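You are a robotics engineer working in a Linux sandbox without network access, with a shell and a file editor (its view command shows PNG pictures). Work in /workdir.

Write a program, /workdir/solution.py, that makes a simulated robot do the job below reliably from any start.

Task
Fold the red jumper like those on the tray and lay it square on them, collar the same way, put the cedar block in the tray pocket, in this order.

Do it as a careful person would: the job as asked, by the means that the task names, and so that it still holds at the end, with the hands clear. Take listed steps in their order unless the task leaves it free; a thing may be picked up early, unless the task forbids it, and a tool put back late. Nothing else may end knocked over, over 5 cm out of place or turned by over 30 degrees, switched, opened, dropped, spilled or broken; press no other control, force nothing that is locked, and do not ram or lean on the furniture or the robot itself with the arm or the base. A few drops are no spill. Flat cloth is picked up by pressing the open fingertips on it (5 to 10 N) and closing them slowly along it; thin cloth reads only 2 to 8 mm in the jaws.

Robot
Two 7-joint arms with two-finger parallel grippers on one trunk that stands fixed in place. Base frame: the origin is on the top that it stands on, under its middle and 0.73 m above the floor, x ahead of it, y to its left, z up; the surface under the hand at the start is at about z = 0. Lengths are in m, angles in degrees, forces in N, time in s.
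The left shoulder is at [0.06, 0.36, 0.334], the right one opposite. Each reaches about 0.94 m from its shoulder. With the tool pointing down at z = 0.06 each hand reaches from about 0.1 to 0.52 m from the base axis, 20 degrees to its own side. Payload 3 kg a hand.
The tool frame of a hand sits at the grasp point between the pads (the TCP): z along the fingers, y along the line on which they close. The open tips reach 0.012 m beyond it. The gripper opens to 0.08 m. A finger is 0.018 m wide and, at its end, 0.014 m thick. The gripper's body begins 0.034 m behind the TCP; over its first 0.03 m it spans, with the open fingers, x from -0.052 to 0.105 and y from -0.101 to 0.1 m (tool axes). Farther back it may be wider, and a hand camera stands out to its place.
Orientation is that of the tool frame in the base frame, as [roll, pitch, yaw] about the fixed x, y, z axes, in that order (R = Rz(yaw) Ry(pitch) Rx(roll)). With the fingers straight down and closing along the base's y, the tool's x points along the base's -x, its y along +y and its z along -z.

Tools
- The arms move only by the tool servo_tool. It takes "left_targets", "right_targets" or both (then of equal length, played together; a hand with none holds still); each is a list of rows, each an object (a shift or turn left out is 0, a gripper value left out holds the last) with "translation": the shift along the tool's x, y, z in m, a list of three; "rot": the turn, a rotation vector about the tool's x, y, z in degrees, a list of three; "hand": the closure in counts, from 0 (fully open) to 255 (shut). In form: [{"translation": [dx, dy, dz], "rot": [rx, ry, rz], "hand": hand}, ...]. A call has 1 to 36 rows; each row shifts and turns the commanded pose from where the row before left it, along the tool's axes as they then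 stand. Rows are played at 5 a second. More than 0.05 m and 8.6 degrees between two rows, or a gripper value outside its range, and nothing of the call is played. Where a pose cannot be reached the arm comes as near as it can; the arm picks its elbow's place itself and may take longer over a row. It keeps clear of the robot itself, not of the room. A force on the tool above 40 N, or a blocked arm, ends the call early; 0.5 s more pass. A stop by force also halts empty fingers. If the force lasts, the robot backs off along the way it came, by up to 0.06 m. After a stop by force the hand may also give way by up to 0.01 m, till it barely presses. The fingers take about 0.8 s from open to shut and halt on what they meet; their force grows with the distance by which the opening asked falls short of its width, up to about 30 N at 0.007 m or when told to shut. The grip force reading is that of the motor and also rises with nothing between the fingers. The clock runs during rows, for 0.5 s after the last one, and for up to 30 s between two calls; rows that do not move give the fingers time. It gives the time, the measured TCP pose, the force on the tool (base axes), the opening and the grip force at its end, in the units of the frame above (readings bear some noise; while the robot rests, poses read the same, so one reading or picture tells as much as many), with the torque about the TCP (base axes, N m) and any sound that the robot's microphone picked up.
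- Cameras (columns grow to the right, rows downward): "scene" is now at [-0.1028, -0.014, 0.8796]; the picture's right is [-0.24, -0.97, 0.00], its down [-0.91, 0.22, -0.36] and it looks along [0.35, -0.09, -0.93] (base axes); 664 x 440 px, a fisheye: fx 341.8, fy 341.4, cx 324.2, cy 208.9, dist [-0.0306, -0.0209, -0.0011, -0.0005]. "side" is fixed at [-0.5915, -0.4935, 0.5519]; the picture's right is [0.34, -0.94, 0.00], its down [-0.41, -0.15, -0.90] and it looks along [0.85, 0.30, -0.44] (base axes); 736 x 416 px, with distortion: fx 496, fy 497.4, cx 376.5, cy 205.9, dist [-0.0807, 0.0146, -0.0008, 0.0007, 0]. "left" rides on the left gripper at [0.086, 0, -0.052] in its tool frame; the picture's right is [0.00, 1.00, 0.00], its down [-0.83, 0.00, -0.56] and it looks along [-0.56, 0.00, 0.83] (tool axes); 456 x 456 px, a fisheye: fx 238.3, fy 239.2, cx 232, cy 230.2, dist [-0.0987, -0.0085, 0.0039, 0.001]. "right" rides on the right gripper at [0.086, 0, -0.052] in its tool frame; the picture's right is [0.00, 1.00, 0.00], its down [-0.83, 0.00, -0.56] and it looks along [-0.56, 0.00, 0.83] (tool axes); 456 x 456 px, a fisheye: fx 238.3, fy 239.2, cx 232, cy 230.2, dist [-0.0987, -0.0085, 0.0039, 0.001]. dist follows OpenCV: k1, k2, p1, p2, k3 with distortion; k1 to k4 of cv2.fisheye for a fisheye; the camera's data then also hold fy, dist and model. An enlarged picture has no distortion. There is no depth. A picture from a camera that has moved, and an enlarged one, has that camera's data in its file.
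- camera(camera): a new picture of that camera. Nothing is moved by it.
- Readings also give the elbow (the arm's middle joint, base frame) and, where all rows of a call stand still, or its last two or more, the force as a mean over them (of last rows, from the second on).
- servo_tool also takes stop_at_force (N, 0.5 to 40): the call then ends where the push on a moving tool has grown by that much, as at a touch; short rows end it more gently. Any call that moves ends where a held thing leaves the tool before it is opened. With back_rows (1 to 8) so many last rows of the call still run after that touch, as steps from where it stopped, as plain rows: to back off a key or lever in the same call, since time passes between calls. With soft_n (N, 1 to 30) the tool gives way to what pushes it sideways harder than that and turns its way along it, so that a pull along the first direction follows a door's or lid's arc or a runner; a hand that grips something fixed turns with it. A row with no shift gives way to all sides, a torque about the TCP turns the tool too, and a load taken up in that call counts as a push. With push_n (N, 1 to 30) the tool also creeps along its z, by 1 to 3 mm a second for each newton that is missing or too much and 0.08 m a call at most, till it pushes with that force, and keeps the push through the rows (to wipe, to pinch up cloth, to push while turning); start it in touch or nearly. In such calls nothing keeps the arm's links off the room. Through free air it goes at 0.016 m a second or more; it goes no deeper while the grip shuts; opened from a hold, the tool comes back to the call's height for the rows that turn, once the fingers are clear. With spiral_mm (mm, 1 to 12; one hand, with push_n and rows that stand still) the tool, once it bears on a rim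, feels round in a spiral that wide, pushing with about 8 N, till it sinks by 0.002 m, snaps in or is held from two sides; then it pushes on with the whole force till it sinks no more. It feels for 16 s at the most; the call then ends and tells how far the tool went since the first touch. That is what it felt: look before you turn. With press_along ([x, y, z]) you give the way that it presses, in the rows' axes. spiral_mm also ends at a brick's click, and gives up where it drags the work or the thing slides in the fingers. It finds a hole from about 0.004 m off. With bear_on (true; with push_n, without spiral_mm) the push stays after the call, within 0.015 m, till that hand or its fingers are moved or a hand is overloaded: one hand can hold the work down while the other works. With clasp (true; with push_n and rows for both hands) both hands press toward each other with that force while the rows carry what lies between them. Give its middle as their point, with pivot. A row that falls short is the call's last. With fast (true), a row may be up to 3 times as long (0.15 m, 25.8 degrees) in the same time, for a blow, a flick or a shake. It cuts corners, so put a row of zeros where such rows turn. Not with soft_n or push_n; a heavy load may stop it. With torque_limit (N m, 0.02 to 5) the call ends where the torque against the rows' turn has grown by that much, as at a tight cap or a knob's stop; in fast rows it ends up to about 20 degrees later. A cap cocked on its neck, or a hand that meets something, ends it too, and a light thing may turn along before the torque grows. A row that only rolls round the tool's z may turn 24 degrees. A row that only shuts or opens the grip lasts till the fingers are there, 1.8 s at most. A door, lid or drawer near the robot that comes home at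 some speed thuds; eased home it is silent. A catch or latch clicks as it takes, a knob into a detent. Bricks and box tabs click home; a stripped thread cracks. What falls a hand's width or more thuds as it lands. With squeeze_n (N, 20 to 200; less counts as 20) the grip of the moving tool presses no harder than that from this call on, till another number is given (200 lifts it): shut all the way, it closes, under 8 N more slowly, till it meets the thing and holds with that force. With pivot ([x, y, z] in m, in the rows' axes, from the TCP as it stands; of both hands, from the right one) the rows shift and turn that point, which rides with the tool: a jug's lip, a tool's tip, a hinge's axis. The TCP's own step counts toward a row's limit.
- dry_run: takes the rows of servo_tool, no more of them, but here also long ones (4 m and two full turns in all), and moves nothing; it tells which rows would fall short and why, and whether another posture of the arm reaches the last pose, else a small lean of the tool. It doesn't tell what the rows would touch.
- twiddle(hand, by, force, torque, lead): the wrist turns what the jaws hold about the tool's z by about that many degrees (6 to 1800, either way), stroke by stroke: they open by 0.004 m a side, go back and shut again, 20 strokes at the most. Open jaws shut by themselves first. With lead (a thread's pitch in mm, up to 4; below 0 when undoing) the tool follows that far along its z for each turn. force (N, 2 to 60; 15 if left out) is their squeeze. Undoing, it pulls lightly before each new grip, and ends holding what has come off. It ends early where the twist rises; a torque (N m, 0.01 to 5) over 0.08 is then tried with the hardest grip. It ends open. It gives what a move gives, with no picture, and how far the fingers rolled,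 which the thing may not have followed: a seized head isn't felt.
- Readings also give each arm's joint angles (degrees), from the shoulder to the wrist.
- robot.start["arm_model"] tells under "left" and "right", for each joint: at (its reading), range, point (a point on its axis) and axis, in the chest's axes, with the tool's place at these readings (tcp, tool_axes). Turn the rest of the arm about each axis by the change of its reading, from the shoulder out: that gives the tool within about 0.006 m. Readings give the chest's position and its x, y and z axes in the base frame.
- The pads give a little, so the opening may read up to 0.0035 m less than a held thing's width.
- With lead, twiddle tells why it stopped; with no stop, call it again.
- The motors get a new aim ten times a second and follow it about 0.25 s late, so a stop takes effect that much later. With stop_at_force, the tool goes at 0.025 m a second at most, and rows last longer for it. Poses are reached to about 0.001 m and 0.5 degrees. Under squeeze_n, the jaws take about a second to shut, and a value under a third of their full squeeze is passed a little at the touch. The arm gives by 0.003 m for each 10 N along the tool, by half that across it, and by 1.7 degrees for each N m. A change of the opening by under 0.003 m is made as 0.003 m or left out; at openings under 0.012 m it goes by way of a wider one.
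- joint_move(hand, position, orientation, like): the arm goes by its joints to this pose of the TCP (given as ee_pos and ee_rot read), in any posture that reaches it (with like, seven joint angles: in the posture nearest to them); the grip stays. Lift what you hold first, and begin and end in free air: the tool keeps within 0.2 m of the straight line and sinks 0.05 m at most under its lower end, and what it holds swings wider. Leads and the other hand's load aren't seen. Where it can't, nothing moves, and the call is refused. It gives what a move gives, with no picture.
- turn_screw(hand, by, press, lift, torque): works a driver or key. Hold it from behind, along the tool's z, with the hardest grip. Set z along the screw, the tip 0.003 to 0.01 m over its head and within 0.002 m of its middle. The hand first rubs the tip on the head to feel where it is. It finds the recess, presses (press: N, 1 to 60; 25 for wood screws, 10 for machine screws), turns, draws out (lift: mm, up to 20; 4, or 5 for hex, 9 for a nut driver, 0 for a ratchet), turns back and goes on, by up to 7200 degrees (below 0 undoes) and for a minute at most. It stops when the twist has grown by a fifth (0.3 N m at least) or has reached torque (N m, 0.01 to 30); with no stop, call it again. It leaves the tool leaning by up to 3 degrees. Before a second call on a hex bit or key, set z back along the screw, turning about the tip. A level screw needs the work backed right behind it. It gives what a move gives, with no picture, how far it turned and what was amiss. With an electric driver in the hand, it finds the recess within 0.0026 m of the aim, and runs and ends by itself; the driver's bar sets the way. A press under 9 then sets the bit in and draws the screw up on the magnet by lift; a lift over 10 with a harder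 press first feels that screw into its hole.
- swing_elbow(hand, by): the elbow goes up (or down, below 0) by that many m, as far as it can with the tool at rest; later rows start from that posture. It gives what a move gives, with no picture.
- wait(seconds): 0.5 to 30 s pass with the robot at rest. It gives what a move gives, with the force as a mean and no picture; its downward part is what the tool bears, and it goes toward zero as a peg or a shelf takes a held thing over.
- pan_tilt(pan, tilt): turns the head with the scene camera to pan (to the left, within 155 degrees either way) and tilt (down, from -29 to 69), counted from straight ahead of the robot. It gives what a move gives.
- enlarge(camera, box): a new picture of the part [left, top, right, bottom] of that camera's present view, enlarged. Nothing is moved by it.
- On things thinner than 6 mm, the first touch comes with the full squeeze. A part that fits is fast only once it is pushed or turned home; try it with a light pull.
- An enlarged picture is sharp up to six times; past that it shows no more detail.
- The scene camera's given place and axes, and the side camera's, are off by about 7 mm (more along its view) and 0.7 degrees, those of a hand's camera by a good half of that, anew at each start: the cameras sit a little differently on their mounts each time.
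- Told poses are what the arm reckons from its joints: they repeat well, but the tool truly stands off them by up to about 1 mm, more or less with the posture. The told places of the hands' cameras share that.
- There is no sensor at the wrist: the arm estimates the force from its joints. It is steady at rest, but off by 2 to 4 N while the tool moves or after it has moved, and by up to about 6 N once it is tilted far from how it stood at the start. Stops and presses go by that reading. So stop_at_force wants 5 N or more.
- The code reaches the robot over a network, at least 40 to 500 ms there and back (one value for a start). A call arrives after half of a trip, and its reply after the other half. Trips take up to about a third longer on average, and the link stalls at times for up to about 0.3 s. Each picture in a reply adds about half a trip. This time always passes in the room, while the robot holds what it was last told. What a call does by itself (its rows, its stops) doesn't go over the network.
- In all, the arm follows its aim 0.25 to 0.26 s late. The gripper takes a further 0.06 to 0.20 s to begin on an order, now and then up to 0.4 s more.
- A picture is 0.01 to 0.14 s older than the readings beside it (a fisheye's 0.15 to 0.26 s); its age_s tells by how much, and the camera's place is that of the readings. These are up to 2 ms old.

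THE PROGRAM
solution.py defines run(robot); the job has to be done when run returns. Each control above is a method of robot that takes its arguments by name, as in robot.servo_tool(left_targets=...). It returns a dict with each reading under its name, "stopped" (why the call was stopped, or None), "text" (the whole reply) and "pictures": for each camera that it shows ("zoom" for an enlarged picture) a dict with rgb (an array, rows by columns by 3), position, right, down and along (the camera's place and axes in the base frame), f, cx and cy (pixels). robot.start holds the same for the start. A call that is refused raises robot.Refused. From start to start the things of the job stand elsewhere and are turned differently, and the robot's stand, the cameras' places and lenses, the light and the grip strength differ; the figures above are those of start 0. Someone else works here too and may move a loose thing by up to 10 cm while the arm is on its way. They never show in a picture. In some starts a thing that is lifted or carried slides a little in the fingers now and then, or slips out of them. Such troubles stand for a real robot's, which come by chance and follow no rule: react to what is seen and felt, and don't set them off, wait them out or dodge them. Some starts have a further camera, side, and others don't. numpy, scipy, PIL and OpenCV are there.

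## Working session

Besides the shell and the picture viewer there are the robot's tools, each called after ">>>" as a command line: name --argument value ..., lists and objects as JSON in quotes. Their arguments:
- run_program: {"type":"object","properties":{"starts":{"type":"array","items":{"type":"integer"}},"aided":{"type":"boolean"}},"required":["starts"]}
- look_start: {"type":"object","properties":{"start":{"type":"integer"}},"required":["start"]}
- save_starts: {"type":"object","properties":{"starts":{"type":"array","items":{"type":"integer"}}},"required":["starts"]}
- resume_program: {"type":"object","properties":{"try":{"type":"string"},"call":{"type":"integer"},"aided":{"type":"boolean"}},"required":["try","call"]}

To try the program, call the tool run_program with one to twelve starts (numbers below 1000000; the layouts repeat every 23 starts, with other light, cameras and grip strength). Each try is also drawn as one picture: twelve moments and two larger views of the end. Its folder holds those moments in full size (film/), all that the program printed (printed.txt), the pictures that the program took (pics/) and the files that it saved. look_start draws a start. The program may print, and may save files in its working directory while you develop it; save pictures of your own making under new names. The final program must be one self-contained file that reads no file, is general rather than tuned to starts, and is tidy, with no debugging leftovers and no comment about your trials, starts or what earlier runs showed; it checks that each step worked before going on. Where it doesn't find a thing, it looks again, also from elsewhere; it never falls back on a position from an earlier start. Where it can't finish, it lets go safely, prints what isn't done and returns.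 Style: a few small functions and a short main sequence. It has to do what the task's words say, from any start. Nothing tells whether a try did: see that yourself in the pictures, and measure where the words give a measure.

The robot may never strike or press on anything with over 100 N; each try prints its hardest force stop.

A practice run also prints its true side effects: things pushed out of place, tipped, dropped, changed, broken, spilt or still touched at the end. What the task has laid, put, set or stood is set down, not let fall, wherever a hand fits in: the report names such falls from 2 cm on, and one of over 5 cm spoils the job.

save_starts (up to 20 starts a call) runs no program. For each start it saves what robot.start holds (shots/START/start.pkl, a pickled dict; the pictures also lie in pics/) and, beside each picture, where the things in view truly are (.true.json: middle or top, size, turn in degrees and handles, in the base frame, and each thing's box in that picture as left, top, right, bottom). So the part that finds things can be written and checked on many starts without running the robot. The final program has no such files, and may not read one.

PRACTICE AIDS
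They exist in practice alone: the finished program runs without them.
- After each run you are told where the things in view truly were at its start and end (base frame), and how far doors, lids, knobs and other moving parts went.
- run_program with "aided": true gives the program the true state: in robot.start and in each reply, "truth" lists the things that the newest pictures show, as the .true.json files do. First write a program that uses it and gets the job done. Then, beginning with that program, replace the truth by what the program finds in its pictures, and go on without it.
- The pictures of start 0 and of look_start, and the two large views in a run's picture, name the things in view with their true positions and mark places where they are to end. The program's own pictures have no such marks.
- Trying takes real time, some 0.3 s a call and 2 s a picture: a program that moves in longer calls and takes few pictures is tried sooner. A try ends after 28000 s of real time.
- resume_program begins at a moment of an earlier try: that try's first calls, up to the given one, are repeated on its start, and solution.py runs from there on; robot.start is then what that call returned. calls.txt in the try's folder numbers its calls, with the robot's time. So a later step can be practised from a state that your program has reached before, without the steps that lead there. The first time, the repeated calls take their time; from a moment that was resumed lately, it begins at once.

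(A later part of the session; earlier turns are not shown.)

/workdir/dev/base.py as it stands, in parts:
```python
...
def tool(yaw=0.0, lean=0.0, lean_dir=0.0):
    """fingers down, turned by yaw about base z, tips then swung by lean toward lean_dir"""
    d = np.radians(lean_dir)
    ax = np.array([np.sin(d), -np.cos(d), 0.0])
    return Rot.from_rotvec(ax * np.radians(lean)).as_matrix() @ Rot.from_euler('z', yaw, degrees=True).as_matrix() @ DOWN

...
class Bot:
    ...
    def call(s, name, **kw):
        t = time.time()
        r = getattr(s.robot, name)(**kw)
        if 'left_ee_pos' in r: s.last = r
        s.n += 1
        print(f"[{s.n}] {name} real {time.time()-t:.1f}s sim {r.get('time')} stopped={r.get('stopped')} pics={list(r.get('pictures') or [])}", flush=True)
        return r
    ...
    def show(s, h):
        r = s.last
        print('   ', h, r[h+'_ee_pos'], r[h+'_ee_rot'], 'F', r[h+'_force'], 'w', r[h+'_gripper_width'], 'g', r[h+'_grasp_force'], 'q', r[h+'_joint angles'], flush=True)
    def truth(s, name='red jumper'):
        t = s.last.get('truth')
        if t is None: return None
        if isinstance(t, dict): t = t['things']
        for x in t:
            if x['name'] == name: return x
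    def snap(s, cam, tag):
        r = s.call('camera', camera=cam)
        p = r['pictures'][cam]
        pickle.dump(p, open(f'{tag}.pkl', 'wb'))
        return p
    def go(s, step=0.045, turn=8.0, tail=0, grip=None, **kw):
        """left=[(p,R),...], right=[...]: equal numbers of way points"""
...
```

View /workdir/tmp/t.png

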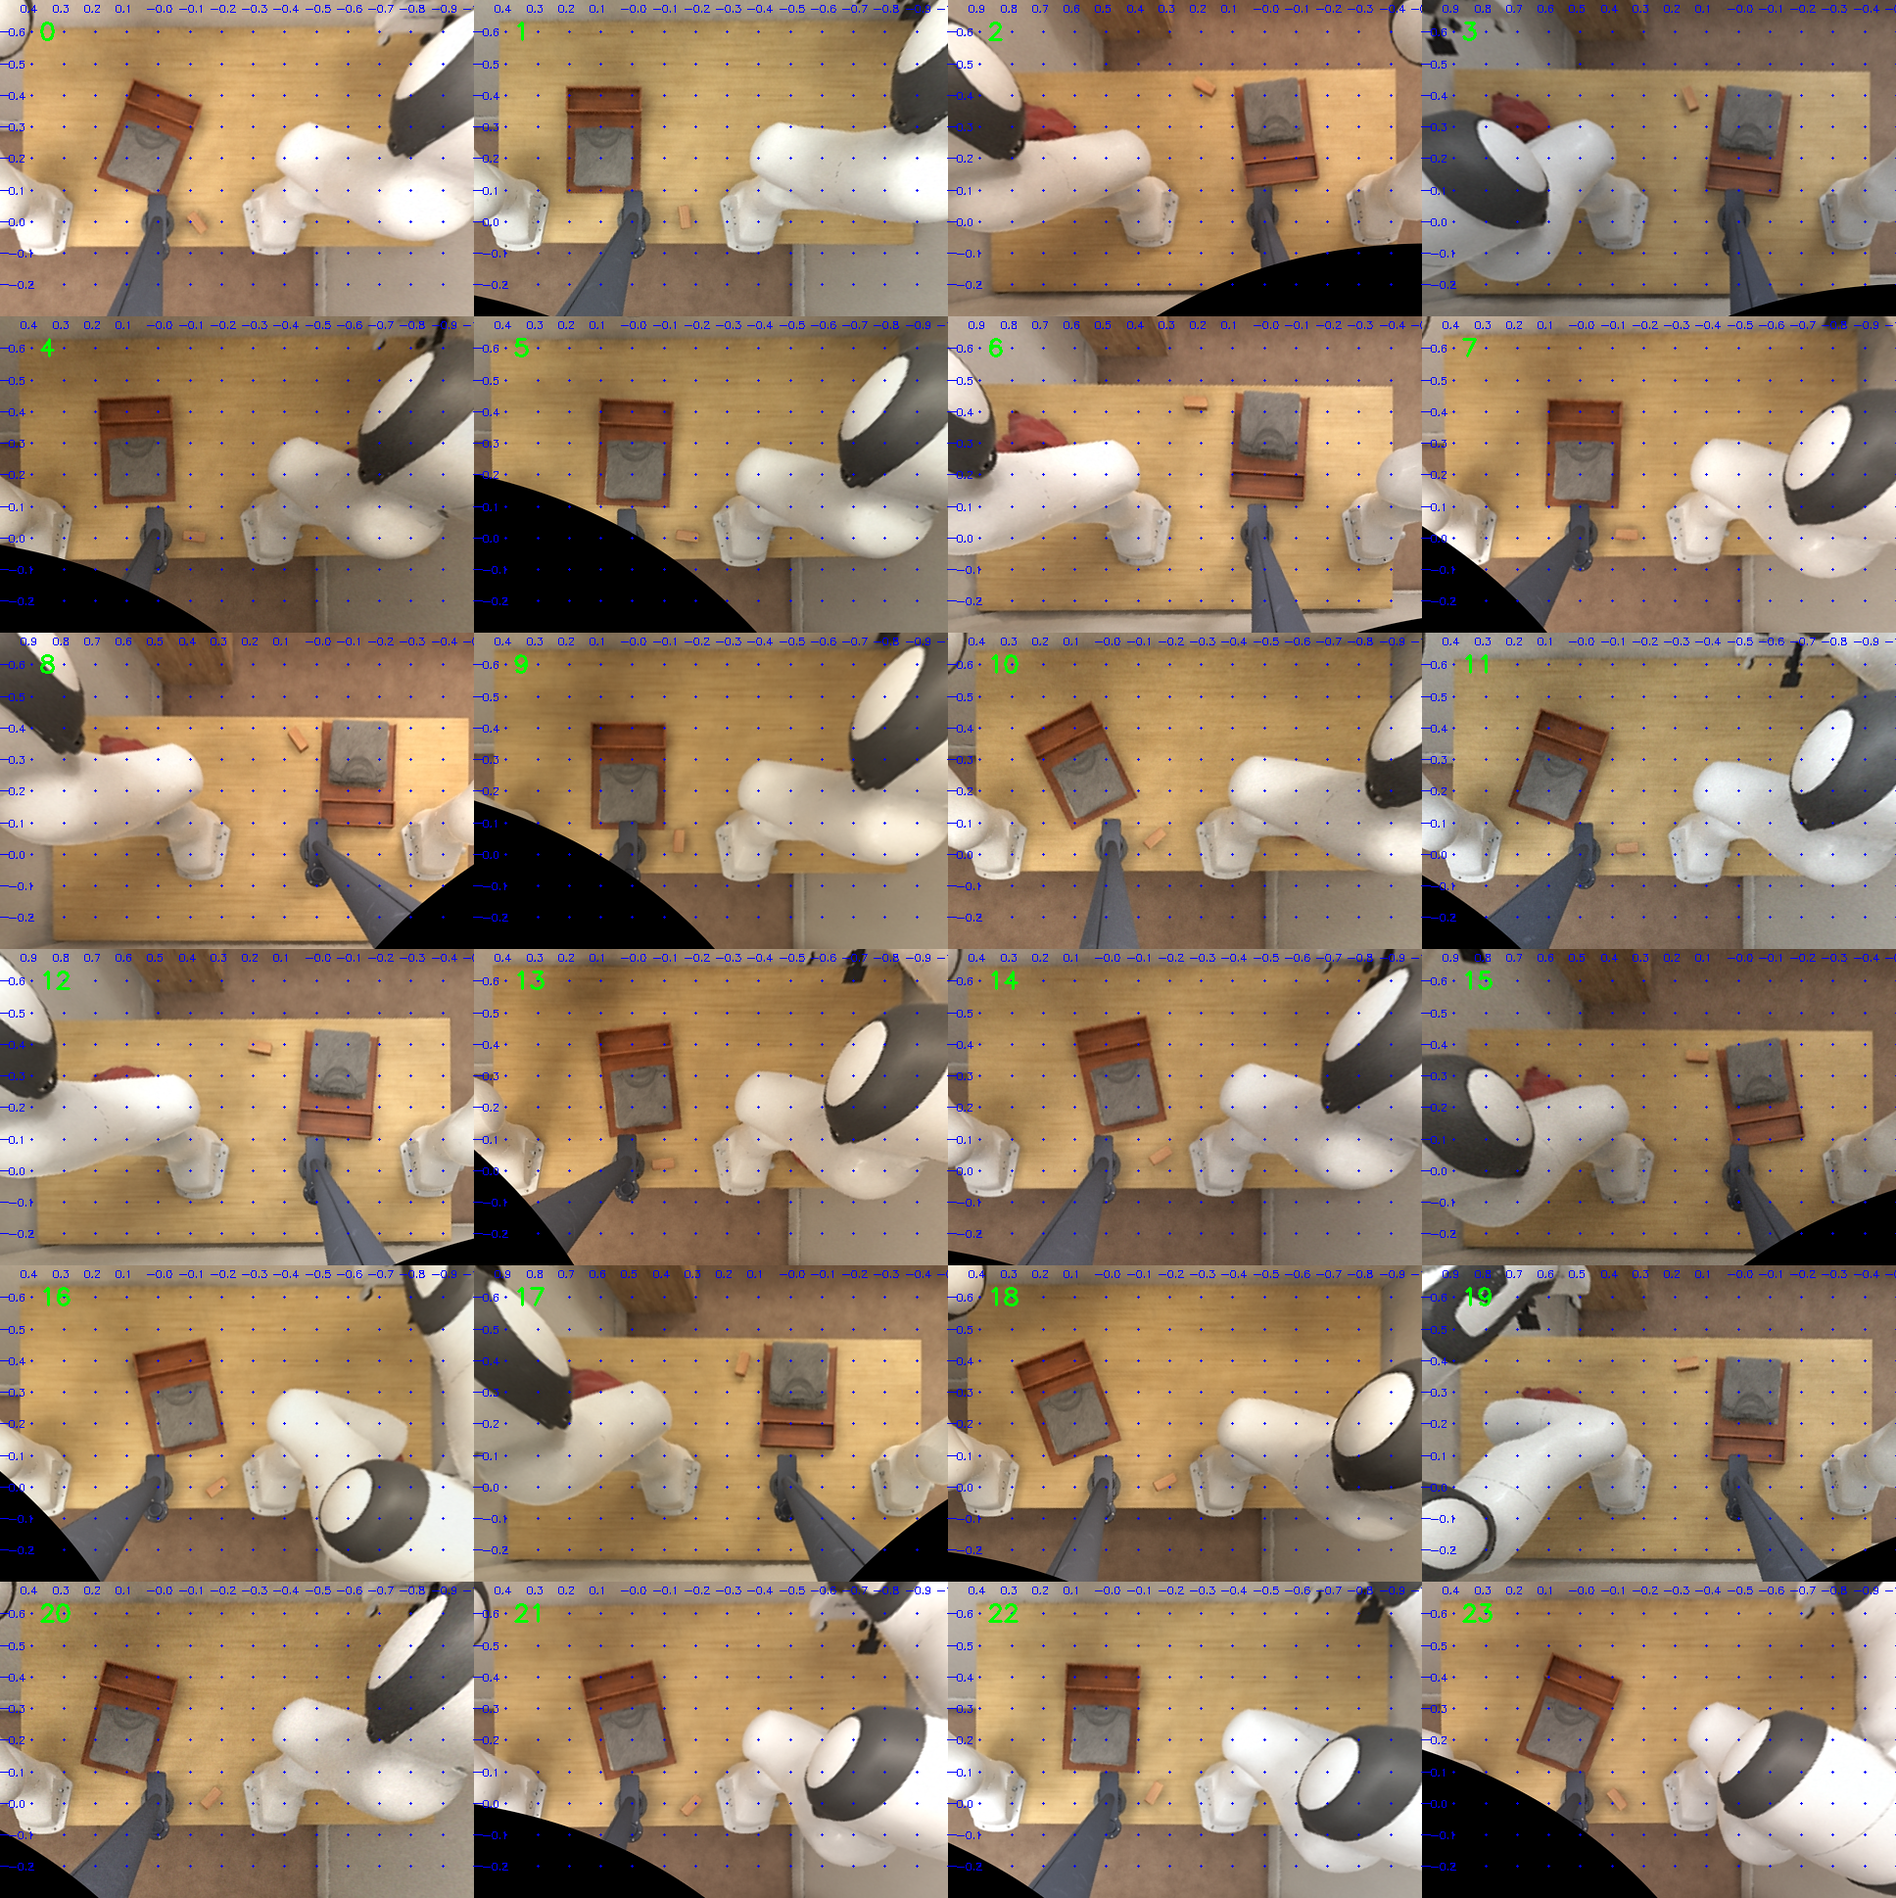

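```bash
cd /workdir; cat >> dev/base.py <<'EOF'
    def zoom(s, cam, box, tag):
        r = s.call('enlarge', camera=cam, box=[int(v) for v in box])
        p = r['pictures']['zoom']
        pickle.dump(p, open(f'{tag}.pkl', 'wb'))
        return p
    def look_pose(s, c, yaw, height, lean=34):
        """tool pose whose camera stands over c and looks at it"""
        R = tool(yaw, lean, yaw + 180)
        along = R @ np.array([-0.564, 0, 0.826])
        cam = np.array([c[0], c[1], 0]) - along * height / -along[2]
        return cam - R @ np.array([0.086, 0, -0.052]), R
    def tr(s):
        t = s.truth()
        if t: print('    T', {k: t[k] for k in t if k not in ('name', 'box')}, flush=True)
EOF
cat > dev/e2.py <<'EOF'
def run(robot):
    b = Bot(robot)
    t = b.truth(); c = np.array(t['centre'])
    b.go(left=([0.45,0.25,0.35], tool(0)), right=b.look_pose(c, -60, 0.33))
    p = b.snap('right','a')
    b.zoom('right',[122,120,342,340],'az')
    b.go(left=b.look_pose([0.22,0.04], -30, 0.35))
    b.snap('left','b')
    b.zoom('left',[122,120,342,340],'bz')
    b.go(left=([0.45,0.25,0.35], tool(0)))
    g = np.array(t['own_corners'][1]); g[:2] += (c-g)[:2]/np.linalg.norm((c-g)[:2])*0.02
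    b.go(right=[([g[0],g[1],0.2], tool(-60)), ([g[0],g[1],0.06], tool(-60))], grip=100)
    b.snap('right','c')
    b.go(right=([g[0],g[1],0.0], tool(-60)), stop_at_force=6)
    b.snap('right','d')
    r = b.call('servo_tool', right_targets=[{'hand':int(h)} for h in np.linspace(110,255,10)]+[{},{}], push_n=6)
    b.show('right'); print(r['text'])
    b.snap('right','e')
    b.snap('side','e2')
    b.go(right=([g[0],g[1],0.2], tool(-60))); b.snap('side','f'); b.tr()
    b.go(right=([0.35,-0.6,0.45], tool(-60))); b.snap('side','g'); b.tr()
    b.go(right=([0.35,-0.6,0.7], tool(-60))); b.snap('side','h'); b.tr()
EOF
cat dev/base.py dev/e2.py > solution.py
cat > dev/mont.py <<'EOF'
import sys, glob, cv2, numpy as np
def mont(files, out, W=480, cols=4):
    ims=[]
    for f in files:
        im=cv2.imread(f); h,w=im.shape[:2]; s=W/max(w,h)
        im=cv2.resize(im,None,fx=s,fy=s,interpolation=cv2.INTER_AREA if s<1 else cv2.INTER_CUBIC)
        cv2.putText(im,f.split('/')[-1][:-4],(4,16),0,0.5,(0,255,0),1); ims.append(im)
    rows=[]
    for i in range(0,len(ims),cols):
        H=max(m.shape[0] for m in ims[i:i+cols]); r=np.zeros((H,W*cols,3),np.uint8)
        for k,m in enumerate(ims[i:i+cols]): r[:m.shape[0],k*W:k*W+m.shape[1]]=m
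        rows.append(r)
    cv2.imwrite(out,np.vstack(rows))
if __name__=='__main__':
    d=sorted(glob.glob('/workdir/runs/*'))[-1] if sys.argv[1]=='-' else glob.glob(f'/workdir/runs/{sys.argv[1]}*')[0]
    pat=sys.argv[2] if len(sys.argv)>2 else 'pics/*'
    W=int(sys.argv[3]) if len(sys.argv)>3 else 480
    cols=int(sys.argv[4]) if len(sys.argv)>4 else 4
    fs=[f for p in pat.split(',') for f in sorted(glob.glob(f'{d}/{p}.png')) if '/000_' not in f]
    if len(sys.argv)>5: fs=eval('fs['+sys.argv[5]+']')
    print(d,len(fs)); mont(fs,'/workdir/tmp/m.png',W,cols)
EOF
```

```text
(no output)
```

>>> run_program --starts '[0]' --aided true

```text
start 0: the program ran to its end; ended at 23 s after 20 calls; force stops 0; side effects: jumper is still touched; picture: runs/004_start0/film.png
truly, at the start (base frame, m): red jumper middle [0.144, -0.689, 0.023], its own corners (two of the hem, then the upper outer ends) [[0.121, -0.622, 0.003], [0.22, -0.787, 0.003], [0.138, -0.76, 0.035], [0.118, -0.665, 0.001]], the middle of its top edge [0.207, -0.698, 0.004], 19% lying open; cedar block middle [0.006, -0.122, 0.011], turned 39.0 degrees; tray pocket top [0.372, -0.019, 0.006], turned -111.0 degrees; knitwear tray middle [0.259, 0.025, 0.015], turned -111.0 degrees
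truly, at the end (base frame, m): red jumper middle [0.342, -0.58, 0.419], its own corners (two of the hem, then the upper outer ends) [[0.326, -0.607, 0.069], [0.367, -0.609, 0.686], [0.333, -0.611, 0.535], [0.378, -0.561, 0.274]], the middle of its top edge [0.431, -0.581, 0.416], 10% lying open; cedar block middle [0.006, -0.122, 0.011], turned 39.0 degrees; tray pocket top [0.372, -0.019, 0.006], turned -111.0 degrees; folded grey jumper middle [0.203, 0.041, 0.044], turned -110.0 degrees
0.1
left_joint angles: [25.6, -26.1, -8.8, 142.2, -4.5, 63.8, 19.7]
left_elbow: [0.0059, 0.4, 0.6541]
right_ee_pos: [0.2075, -0.7719, 0.0195]
right_ee_rot: [-179.6, 0.2, 119.7]
right_force: [-1.0, -1.3, 4.5]
right_mean force: [-1.57, -1.24, 5.47]
right_wrist_torque: [-0.08, 0.06, 0.1]
right_gripper_width: 0.0045
right_grasp_force: 29.8
right_joint angles: [-60.2, 24.0, -7.0, 146.3, 14.0, 10.0, -20.1]
right_elbow: [0.152, -0.5409, 0.5891]
right joints allow a turn about the tool's z of: [180.0, -250.0]
chest position: [-0.0, 0.0, 0.334]
chest axes: [[1.0, 0.0, 0.0], [0.0, 1.0, -0.0002], [0.0, 0.0002, 1.0]]
head pan, tilt: [-13.7, 68.8]
[13] camera real 3.2s sim None stopped=None pics=['right']
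[14] camera real 2.8s sim None stopped=None pics=['side']
[15] servo_tool real 22.6s sim 19.0 stopped=None pics=[]
    right [0.2075, -0.7702, 0.1976] [179.7, -0.2, 120.2] F [-0.7, -0.8, -2.2] w 0.0043 g 30.3 q [-53.3, -6.5, -17.3, 148.3, -2.7, 38.2, -8.5]
[16] camera real 2.2s sim None stopped=None pics=['side']
    T {'centre': [0.152, -0.699, 0.057], 'corners': [[0.039, -0.736, 0.008], [0.195, -0.801, 0.168], [0.209, -0.637, 0.007], [0.143, -0.61, 0.036]], 'top_z': 0.202, 'own_corners': [[0.127, -0.623, 0.006], [0.223, -0.779, 0.184], [0.188, -0.78, 0.045], [0.121, -0.666, 0.001]], 'lies_open': 0.16, 'neck': [0.208, -0.703, 0.003]}
[17] servo_tool real 25.5s sim 21.3 stopped=None pics=[]
    right [0.3502, -0.6008, 0.45] [179.8, -0.1, 120.2] F [-0.9, -1.0, -2.0] w 0.0043 g 30.9 q [-44.1, -33.1, 3.4, 133.2, 2.1, 79.9, 18.2]
[18] camera real 1.7s sim None stopped=None pics=['side']
    T {'centre': [0.316, -0.58, 0.19], 'corners': [[0.136, -0.637, 0.012], [0.149, -0.657, 0.008], [0.405, -0.566, 0.077], [0.382, -0.493, 0.126]], 'top_z': 0.453, 'own_corners': [[0.136, -0.641, 0.013], [0.367, -0.61, 0.437], [0.359, -0.592, 0.282], [0.321, -0.55, 0.028]], 'lies_open': 0.15, 'neck': [0.374, -0.495, 0.168]}
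[19] servo_tool real 15.3s sim 23.1 stopped=None pics=[]
    right [0.3517, -0.6, 0.7] [-179.9, 0.1, 119.6] F [-0.3, -1.7, -2.2] w 0.0045 g 30.2 q [-42.7, -17.6, 2.3, 80.8, 0.7, 116.7, 20.2]
[20] camera real 2.8s sim None stopped=None pics=['side']
    T {'centre': [0.344, -0.579, 0.419], 'corners': [[0.298, -0.621, 0.668], [0.429, -0.603, 0.448], [0.438, -0.55, 0.383], [0.287, -0.519, 0.183]], 'top_z': 0.703, 'own_corners': [[0.353, -0.604, 0.071], [0.368, -0.609, 0.686], [0.337, -0.61, 0.534], [0.377, -0.56, 0.275]], 'lies_open': 0.09, 'neck': [0.432, -0.571, 0.416]}
```

```bash
cd /workdir; python3 dev/mont.py - 'pics/*' 480 4; grep -v '^left\|^chest\|^head' $(ls -d runs/* | tail -1)/printed.txt
```

```text
/workdir/runs/004_start0 11
[1] servo_tool real 2.4s sim 2.5 stopped=None pics=[]
    left [0.4492, 0.2497, 0.3503] [-179.9, 0.0, -180.0] F [-0.7, 1.2, -2.1] w 0.08 g 0.1 q [25.7, -26.3, -9.1, 142.4, -4.4, 63.6, 19.5]
    right [0.1633, -0.7243, 0.2392] [-180.0, -33.9, 119.9] F [-1.4, -0.3, -1.6] w 0.08 g 0.2 q [-55.8, -1.3, -15.2, 132.7, -6.4, 82.1, -8.0]
[2] camera real 1.4s sim None stopped=None pics=['right']
[3] enlarge real 0.9s sim None stopped=None pics=['zoom']
[4] servo_tool real 2.5s sim 5.4 stopped=None pics=[]
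    left [0.2556, 0.0206, 0.2581] [-180.0, -34.0, 150.0] F [-0.1, 1.3, -0.6] w 0.08 g 0.0 q [44.9, -2.3, 8.7, 131.1, 13.3, 83.1, 18.1]
[5] camera real 1.7s sim None stopped=None pics=['left']
[6] enlarge real 0.8s sim None stopped=None pics=['zoom']
[7] servo_tool real 2.6s sim 8.3 stopped=None pics=[]
    left [0.4497, 0.2496, 0.3506] [179.8, 0.0, -179.9] F [-0.1, 0.8, -0.9] w 0.08 g 0.1 q [25.6, -26.2, -8.8, 142.2, -4.5, 63.8, 19.7]
[8] servo_tool real 2.1s sim 10.7 stopped=None pics=[]
    right [0.2069, -0.7715, 0.0596] [179.8, -0.2, 120.1] F [-0.8, -1.2, -1.3] w 0.049 g 0.1 q [-58.4, 16.5, -9.9, 148.1, 10.7, 16.1, -18.3]
[9] camera real 1.7s sim None stopped=None pics=['right']
[10] servo_tool real 16.7s sim 13.4 stopped=stopped in row 2 (right hand): the force on the tool changed by as much as was asked; the commanded pose now lies on the row's line, as far along as the tool got pics=[]
    right [0.2076, -0.7716, 0.0198] [-179.5, 0.2, 119.6] F [-0.3, -0.8, 2.2] w 0.049 g 0.0 q [-60.2, 23.9, -7.0, 146.4, 14.0, 9.9, -19.9]
[11] camera real 1.8s sim None stopped=None pics=['right']
[12] servo_tool real 38.8s sim 17.3 stopped=None pics=[]
    right [0.2075, -0.7719, 0.0195] [-179.6, 0.2, 119.7] F [-1.0, -1.3, 4.5] w 0.0045 g 29.8 q [-60.2, 24.0, -7.0, 146.3, 14.0, 10.0, -20.1]
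time: 17.3
right_ee_pos: [0.2075, -0.7719, 0.0195]
right_ee_rot: [-179.6, 0.2, 119.7]
right_force: [-1.0, -1.3, 4.5]
right_mean force: [-1.57, -1.24, 5.47]
right_wrist_torque: [-0.08, 0.06, 0.1]
right_gripper_width: 0.0045
right_grasp_force: 29.8
right_joint angles: [-60.2, 24.0, -7.0, 146.3, 14.0, 10.0, -20.1]
right_elbow: [0.152, -0.5409, 0.5891]
right joints allow a turn about the tool's z of: [180.0, -250.0]
[13] camera real 3.2s sim None stopped=None pics=['right']
[14] camera real 2.8s sim None stopped=None pics=['side']
[15] servo_tool real 22.6s sim 19.0 stopped=None pics=[]
    right [0.2075, -0.7702, 0.1976] [179.7, -0.2, 120.2] F [-0.7, -0.8, -2.2] w 0.0043 g 30.3 q [-53.3, -6.5, -17.3, 148.3, -2.7, 38.2, -8.5]
[16] camera real 2.2s sim None stopped=None pics=['side']
    T {'centre': [0.152, -0.699, 0.057], 'corners': [[0.039, -0.736, 0.008], [0.195, -0.801, 0.168], [0.209, -0.637, 0.007], [0.143, -0.61, 0.036]], 'top_z': 0.202, 'own_corners': [[0.127, -0.623, 0.006], [0.223, -0.779, 0.184], [0.188, -0.78, 0.045], [0.121, -0.666, 0.001]], 'lies_open': 0.16, 'neck': [0.208, -0.703, 0.003]}
[17] servo_tool real 25.5s sim 21.3 stopped=None pics=[]
    right [0.3502, -0.6008, 0.45] [179.8, -0.1, 120.2] F [-0.9, -1.0, -2.0] w 0.0043 g 30.9 q [-44.1, -33.1, 3.4, 133.2, 2.1, 79.9, 18.2]
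[18] camera real 1.7s sim None stopped=None pics=['side']
    T {'centre': [0.316, -0.58, 0.19], 'corners': [[0.136, -0.637, 0.012], [0.149, -0.657, 0.008], [0.405, -0.566, 0.077], [0.382, -0.493, 0.126]], 'top_z': 0.453, 'own_corners': [[0.136, -0.641, 0.013], [0.367, -0.61, 0.437], [0.359, -0.592, 0.282], [0.321, -0.55, 0.028]], 'lies_open': 0.15, 'neck': [0.374, -0.495, 0.168]}
[19] servo_tool real 15.3s sim 23.1 stopped=None pics=[]
    right [0.3517, -0.6, 0.7] [-179.9, 0.1, 119.6] F [-0.3, -1.7, -2.2] w 0.0045 g 30.2 q [-42.7, -17.6, 2.3, 80.8, 0.7, 116.7, 20.2]
[20] camera real 2.8s sim None stopped=None pics=['side']
    T {'centre': [0.344, -0.579, 0.419], 'corners': [[0.298, -0.621, 0.668], [0.429, -0.603, 0.448], [0.438, -0.55, 0.383], [0.287, -0.519, 0.183]], 'top_z': 0.703, 'own_corners': [[0.353, -0.604, 0.071], [0.368, -0.609, 0.686], [0.337, -0.61, 0.534], [0.377, -0.56, 0.275]], 'lies_open': 0.09, 'neck': [0.432, -0.571, 0.416]}
```

View /workdir/tmp/m.png

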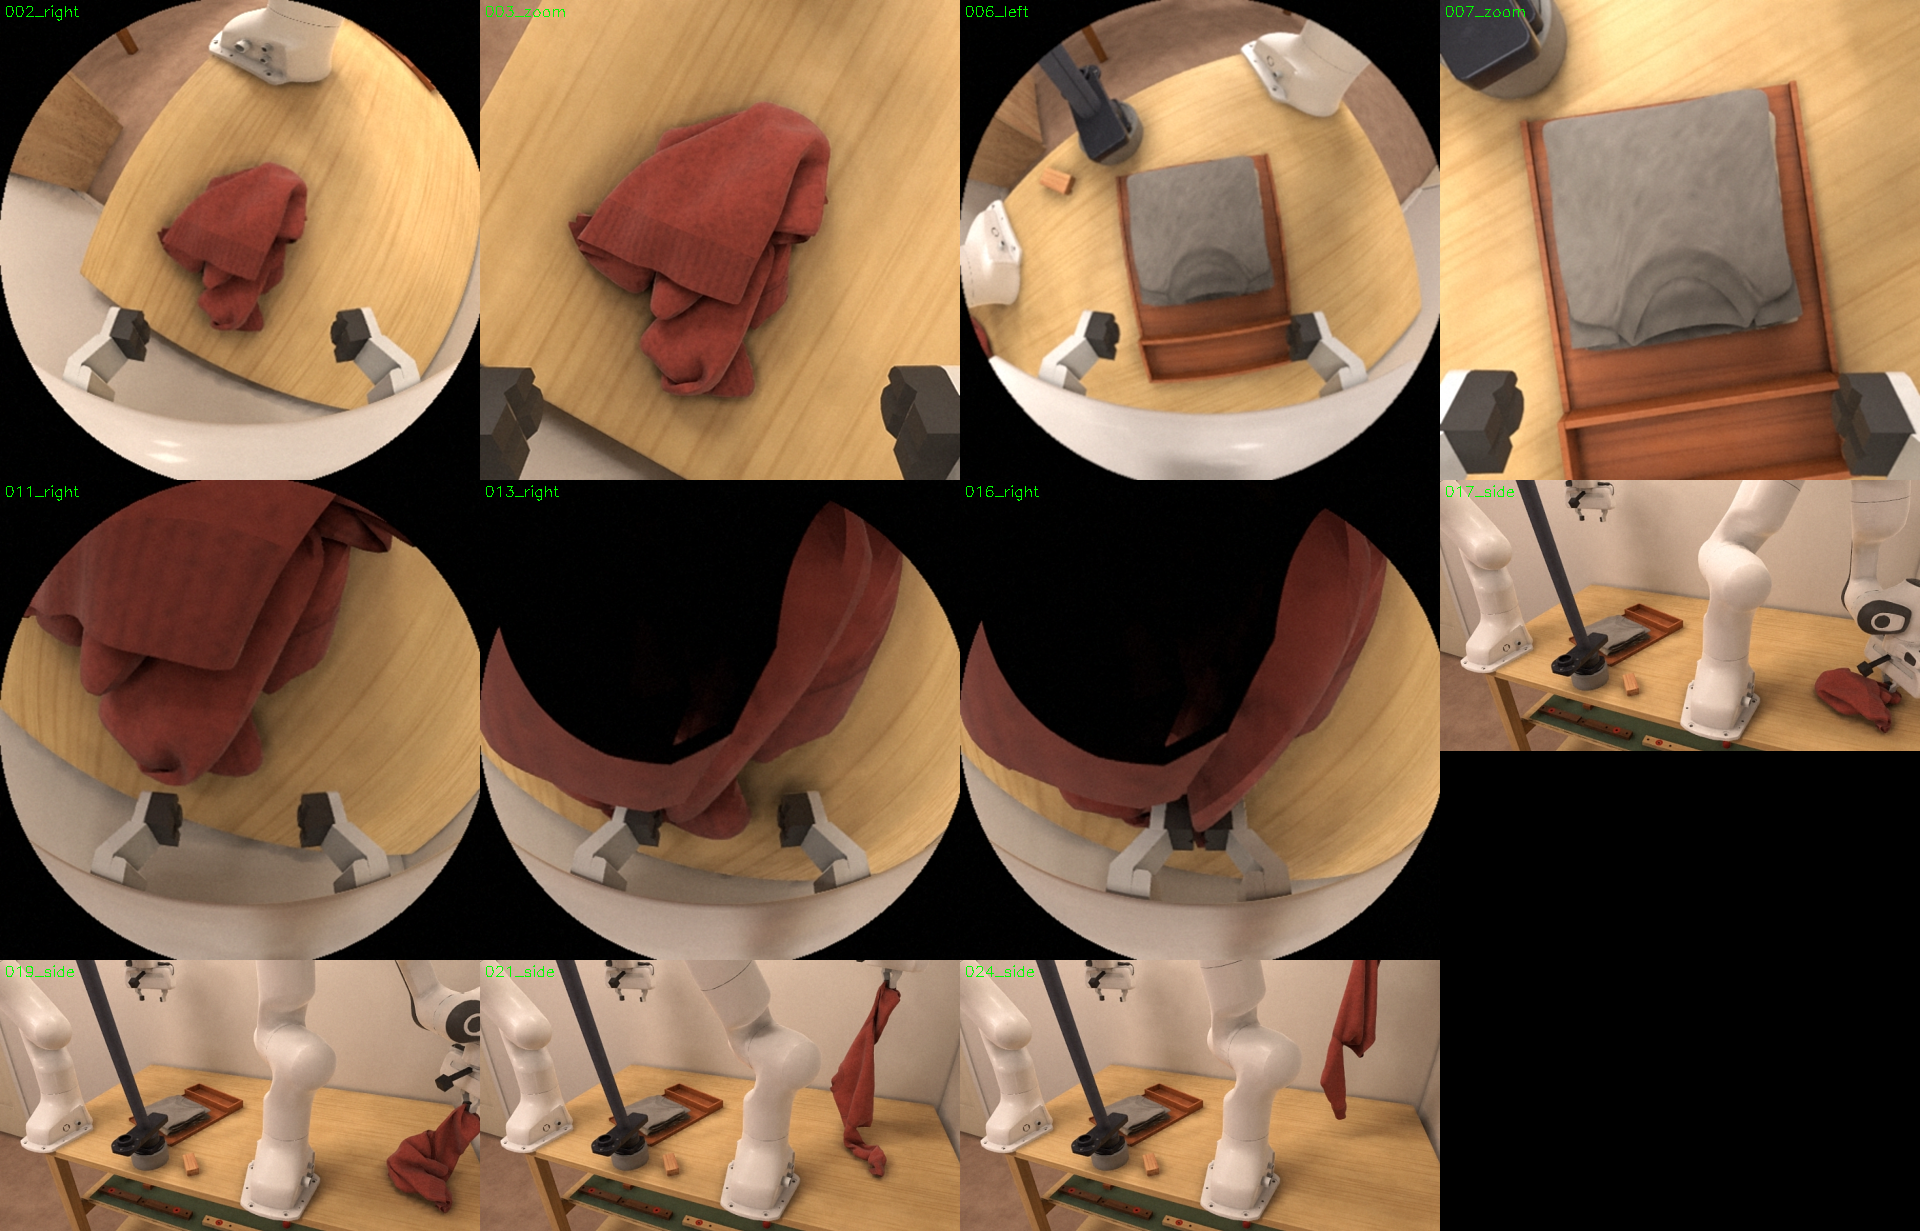

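```bash
cd /workdir; cat > dev/kin.py <<'EOF'
import numpy as np
from scipy.spatial.transform import Rotation as Rot
import pickle
M = pickle.load(open('/workdir/shots/0/start.pkl','rb'))['arm_model']
CH = np.array([0,0,0.334])
def rod(a, t):
    K = np.array([[0,-a[2],a[1]],[a[2],0,-a[0]],[-a[1],a[0],0]])
    return np.eye(3)+np.sin(t)*K+(1-np.cos(t))*K@K
def fk(h, q):
    m = M[h]; R = np.eye(3); t = np.zeros(3); pts=[]; axes=[]
    for i in range(7):
        a = np.array(m['axis'][i]); a=a/np.linalg.norm(a); p = np.array(m['point'][i])
        pts.append(R@p+t+CH); axes.append(R@a)
        Ri = rod(a, np.radians(q[i]-m['at'][i]))
        t = t + R@(p-Ri@p); R = R@Ri
    return R@np.array(m['tcp'])+t+CH, R@np.array(m['tool_axes']).T, np.array(pts), np.array(axes)
def ik(h, p, R, q0, it=100):
    q = np.array(q0,float); lo,hi = np.array(M[h]['range']).T
    for _ in range(it):
        x,Rx,pts,axes = fk(h,q)
        e = np.r_[p-x, 0.3*Rot.from_matrix(R@Rx.T).as_rotvec()]
        if np.linalg.norm(e)<3e-4: break
        J = np.vstack([np.cross(axes,x-pts).T, 0.3*axes.T])
        free = np.ones(7)
        for _ in range(3):
            Jf = J*free
            dq = np.degrees(Jf.T@np.linalg.solve(Jf@Jf.T+1e-4*np.eye(6), e))
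            hit = ((q>=hi-1e-6)&(dq>0))|((q<=lo+1e-6)&(dq<0))
            if not hit.any(): break
            free[hit]=0
        q = np.clip(q+dq*min(1,10/np.abs(dq).max()),lo,hi)
    return q, np.linalg.norm(e)
EOF
python3 -c "
import sys; sys.path.insert(0,'dev')
from kin import *; from base import tool
np.set_printoptions(precision=3,suppress=True,linewidth=150)
print(fk('right',[-60.2, 24.0, -7.0, 146.3, 14.0, 10.0, -20.1])[:2], tool(-60))
print(fk('left',[44.9, -2.3, 8.7, 131.1, 13.3, 83.1, 18.1])[:2], tool(-30,34,150))
for lean in (0,15,30,45):
  for r in (0.14,0.17,0.2,0.22,0.25,0.28,0.3):
    q,e=ik('right',np.array([0.06+r,-0.36,0.018]),tool(0,lean,180),[0,20,0,160,0,0,0]); print(lean,r,q.round(),round(e,4))
"

```

```text
(array([ 0.208, -0.771,  0.019]), array([[-0.496,  0.868, -0.006],
       [ 0.869,  0.496, -0.005],
       [-0.002, -0.008, -1.   ]])) [[-0.5    0.866  0.   ]
 [ 0.866  0.5    0.   ]
 [ 0.     0.    -1.   ]]
(array([0.255, 0.02 , 0.258]), array([[-0.718,  0.5  , -0.484],
       [ 0.415,  0.866,  0.28 ],
       [ 0.559,  0.   , -0.829]])) [[-0.718  0.5   -0.484]
 [ 0.415  0.866  0.28 ]
 [ 0.559 -0.    -0.829]]
0 0.14 [ 52.  38. -63. 174. -81. -33.  70.] 0.048
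0 0.17 [ 51.  37. -62. 174. -76. -33.  66.] 0.0282
0 0.2 [ 50.  36. -60. 174. -69. -33.  61.] 0.0084
0 0.22 [ 43.  30. -54. 174. -64. -27.  54.] 0.0003
0 0.25 [ 19.  18. -30. 174. -43. -13.  33.] 0.0001
0 0.28 [  0.  15.  -0. 173.   0.  -8.   0.] 0.0002
0 0.3 [  0.  16.  -0. 169.   0.  -5.   0.] 0.0
15 0.14 [-35.  31.  50. 168. 107. -20. -92.] 0.0
15 0.17 [ 91.  29. -58. 174.  84.  32. -53.] 0.0003
15 0.2 [ 44.  13. -27. 174.  50.  13. -33.] 0.0002
15 0.22 [ 13.  11.  -8. 174.  15.  11. -10.] 0.0002
15 0.25 [  0.  12.  -0. 170.   0.  14.   0.] 0.0
15 0.28 [  0.  14.  -0. 165.   0.  17.   0.] 0.0
15 0.3 [  0.  15.  -0. 161.   0.  19.   0.] 0.0
30 0.14 [ 74.  22. -52. 174.  53.  35. -34.] 0.0001
30 0.17 [  0.  11.   0. 173.   0.  26.   0.] 0.0
30 0.2 [  0.  12.   0. 168.   0.  30.   0.] 0.0
30 0.22 [  0.  13.   0. 165.   0.  32.   0.] 0.0003
30 0.25 [  0.  15.   0. 160.   0.  35.   0.] 0.0
30 0.28 [  0.  17.   0. 155.   0.  38.   0.] 0.0
30 0.3 [  0.  19.   0. 151.   0.  40.   0.] 0.0
45 0.14 [ -0.  16.   0. 168.   0.  41.   0.] 0.0
45 0.17 [ -0.  17.   0. 163.   0.  45.   0.] 0.0
45 0.2 [ -0.  19.   0. 158.   0.  48.   0.] 0.0
45 0.22 [ -0.  20.   0. 154.   0.  50.   0.] 0.0
45 0.25 [ -0.  22.   0. 149.   0.  53.   0.] 0.0
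45 0.28 [ -0.  25.   0. 144.   0.  56.   0.] 0.0
45 0.3 [ -0.  26.   0. 140.   0.  59.   0.] 0.0
```

```bash
cd /workdir; cat >> dev/base.py <<'EOF'
    def grip(s, h, vals, **kw):
        r = s.call('servo_tool', **{h+'_targets': [{'hand': int(v)} for v in vals]}, **kw)
        s.show(h); return r
EOF
cat > dev/e3.py <<'EOF'
def run(robot):
    b = Bot(robot)
    t = b.truth(); c = np.array(t['centre'])
    sg = np.sign(c[1]); near, far = ('left','right') if sg>0 else ('right','left')
    g = np.array(t['own_corners'][1]); d = (c-g)[:2]/np.linalg.norm((c-g)[:2]); g[:2] += d*0.02
    yaw = np.degrees(np.arctan2(d[1],d[0]))
    az = np.degrees(np.arctan2(g[1]-sg*0.36, g[0]-0.06))
    yaw = (yaw-az+90)%180-90+az
    b.go(**{near:[([g[0],g[1],0.25], tool(yaw)), ([g[0],g[1],0.03], tool(yaw))], far:[([0.40,-sg*0.1,0.3], tool(-sg*-45,40,sg*90)), ([0.38,sg*0.05,0.3], tool(sg*90,70,sg*90))]}, grip=60)
    b.go(**{near:([g[0],g[1],0.0], tool(yaw))}, stop_at_force=6)
    b.grip(near, np.linspace(100,255,5), push_n=6)
    b.go(**{near:[([g[0],g[1],0.3], tool(yaw)), ([0.35,sg*0.6,0.75], tool(sg*45)), ([0.40,sg*0.25,0.86], tool(0,40,0))]}); b.tr()
    b.call('wait', seconds=0.5); b.tr()
    b.call('wait', seconds=0.5); b.tr()
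    b.snap(far,'a'); b.snap('side','a2')
    g = np.array(b.truth()['own_corners'][0]) + [0,0,0.025]
    R = tool(sg*90,80,sg*90)
    b.go(**{far:[(g-R[:,2]*0.08,R),(g+R[:,2]*0.005,R)]}, grip=0); b.tr()
    b.snap(far,'b')
    b.grip(far,[255])
    b.snap(far,'c')
    b.go(**{far:[([0.45,-sg*0.2,0.4],tool(sg*90,45,sg*90)),([0.45,-sg*0.31,0.5],tool(sg*90,45,sg*90))], near:[([0.45,sg*0.27,0.7],tool(0,0,0)),([0.45,sg*0.31,0.5],tool(0,45,-sg*90))]}); b.tr()
    b.call('pan_tilt', pan=0, tilt=45)
    b.snap('scene','d'); b.zoom('scene',[130,30,520,420],'dz'); b.snap('side','d2'); b.tr()
EOF
cat dev/base.py dev/e3.py > solution.py
```

```text
(no output)
```

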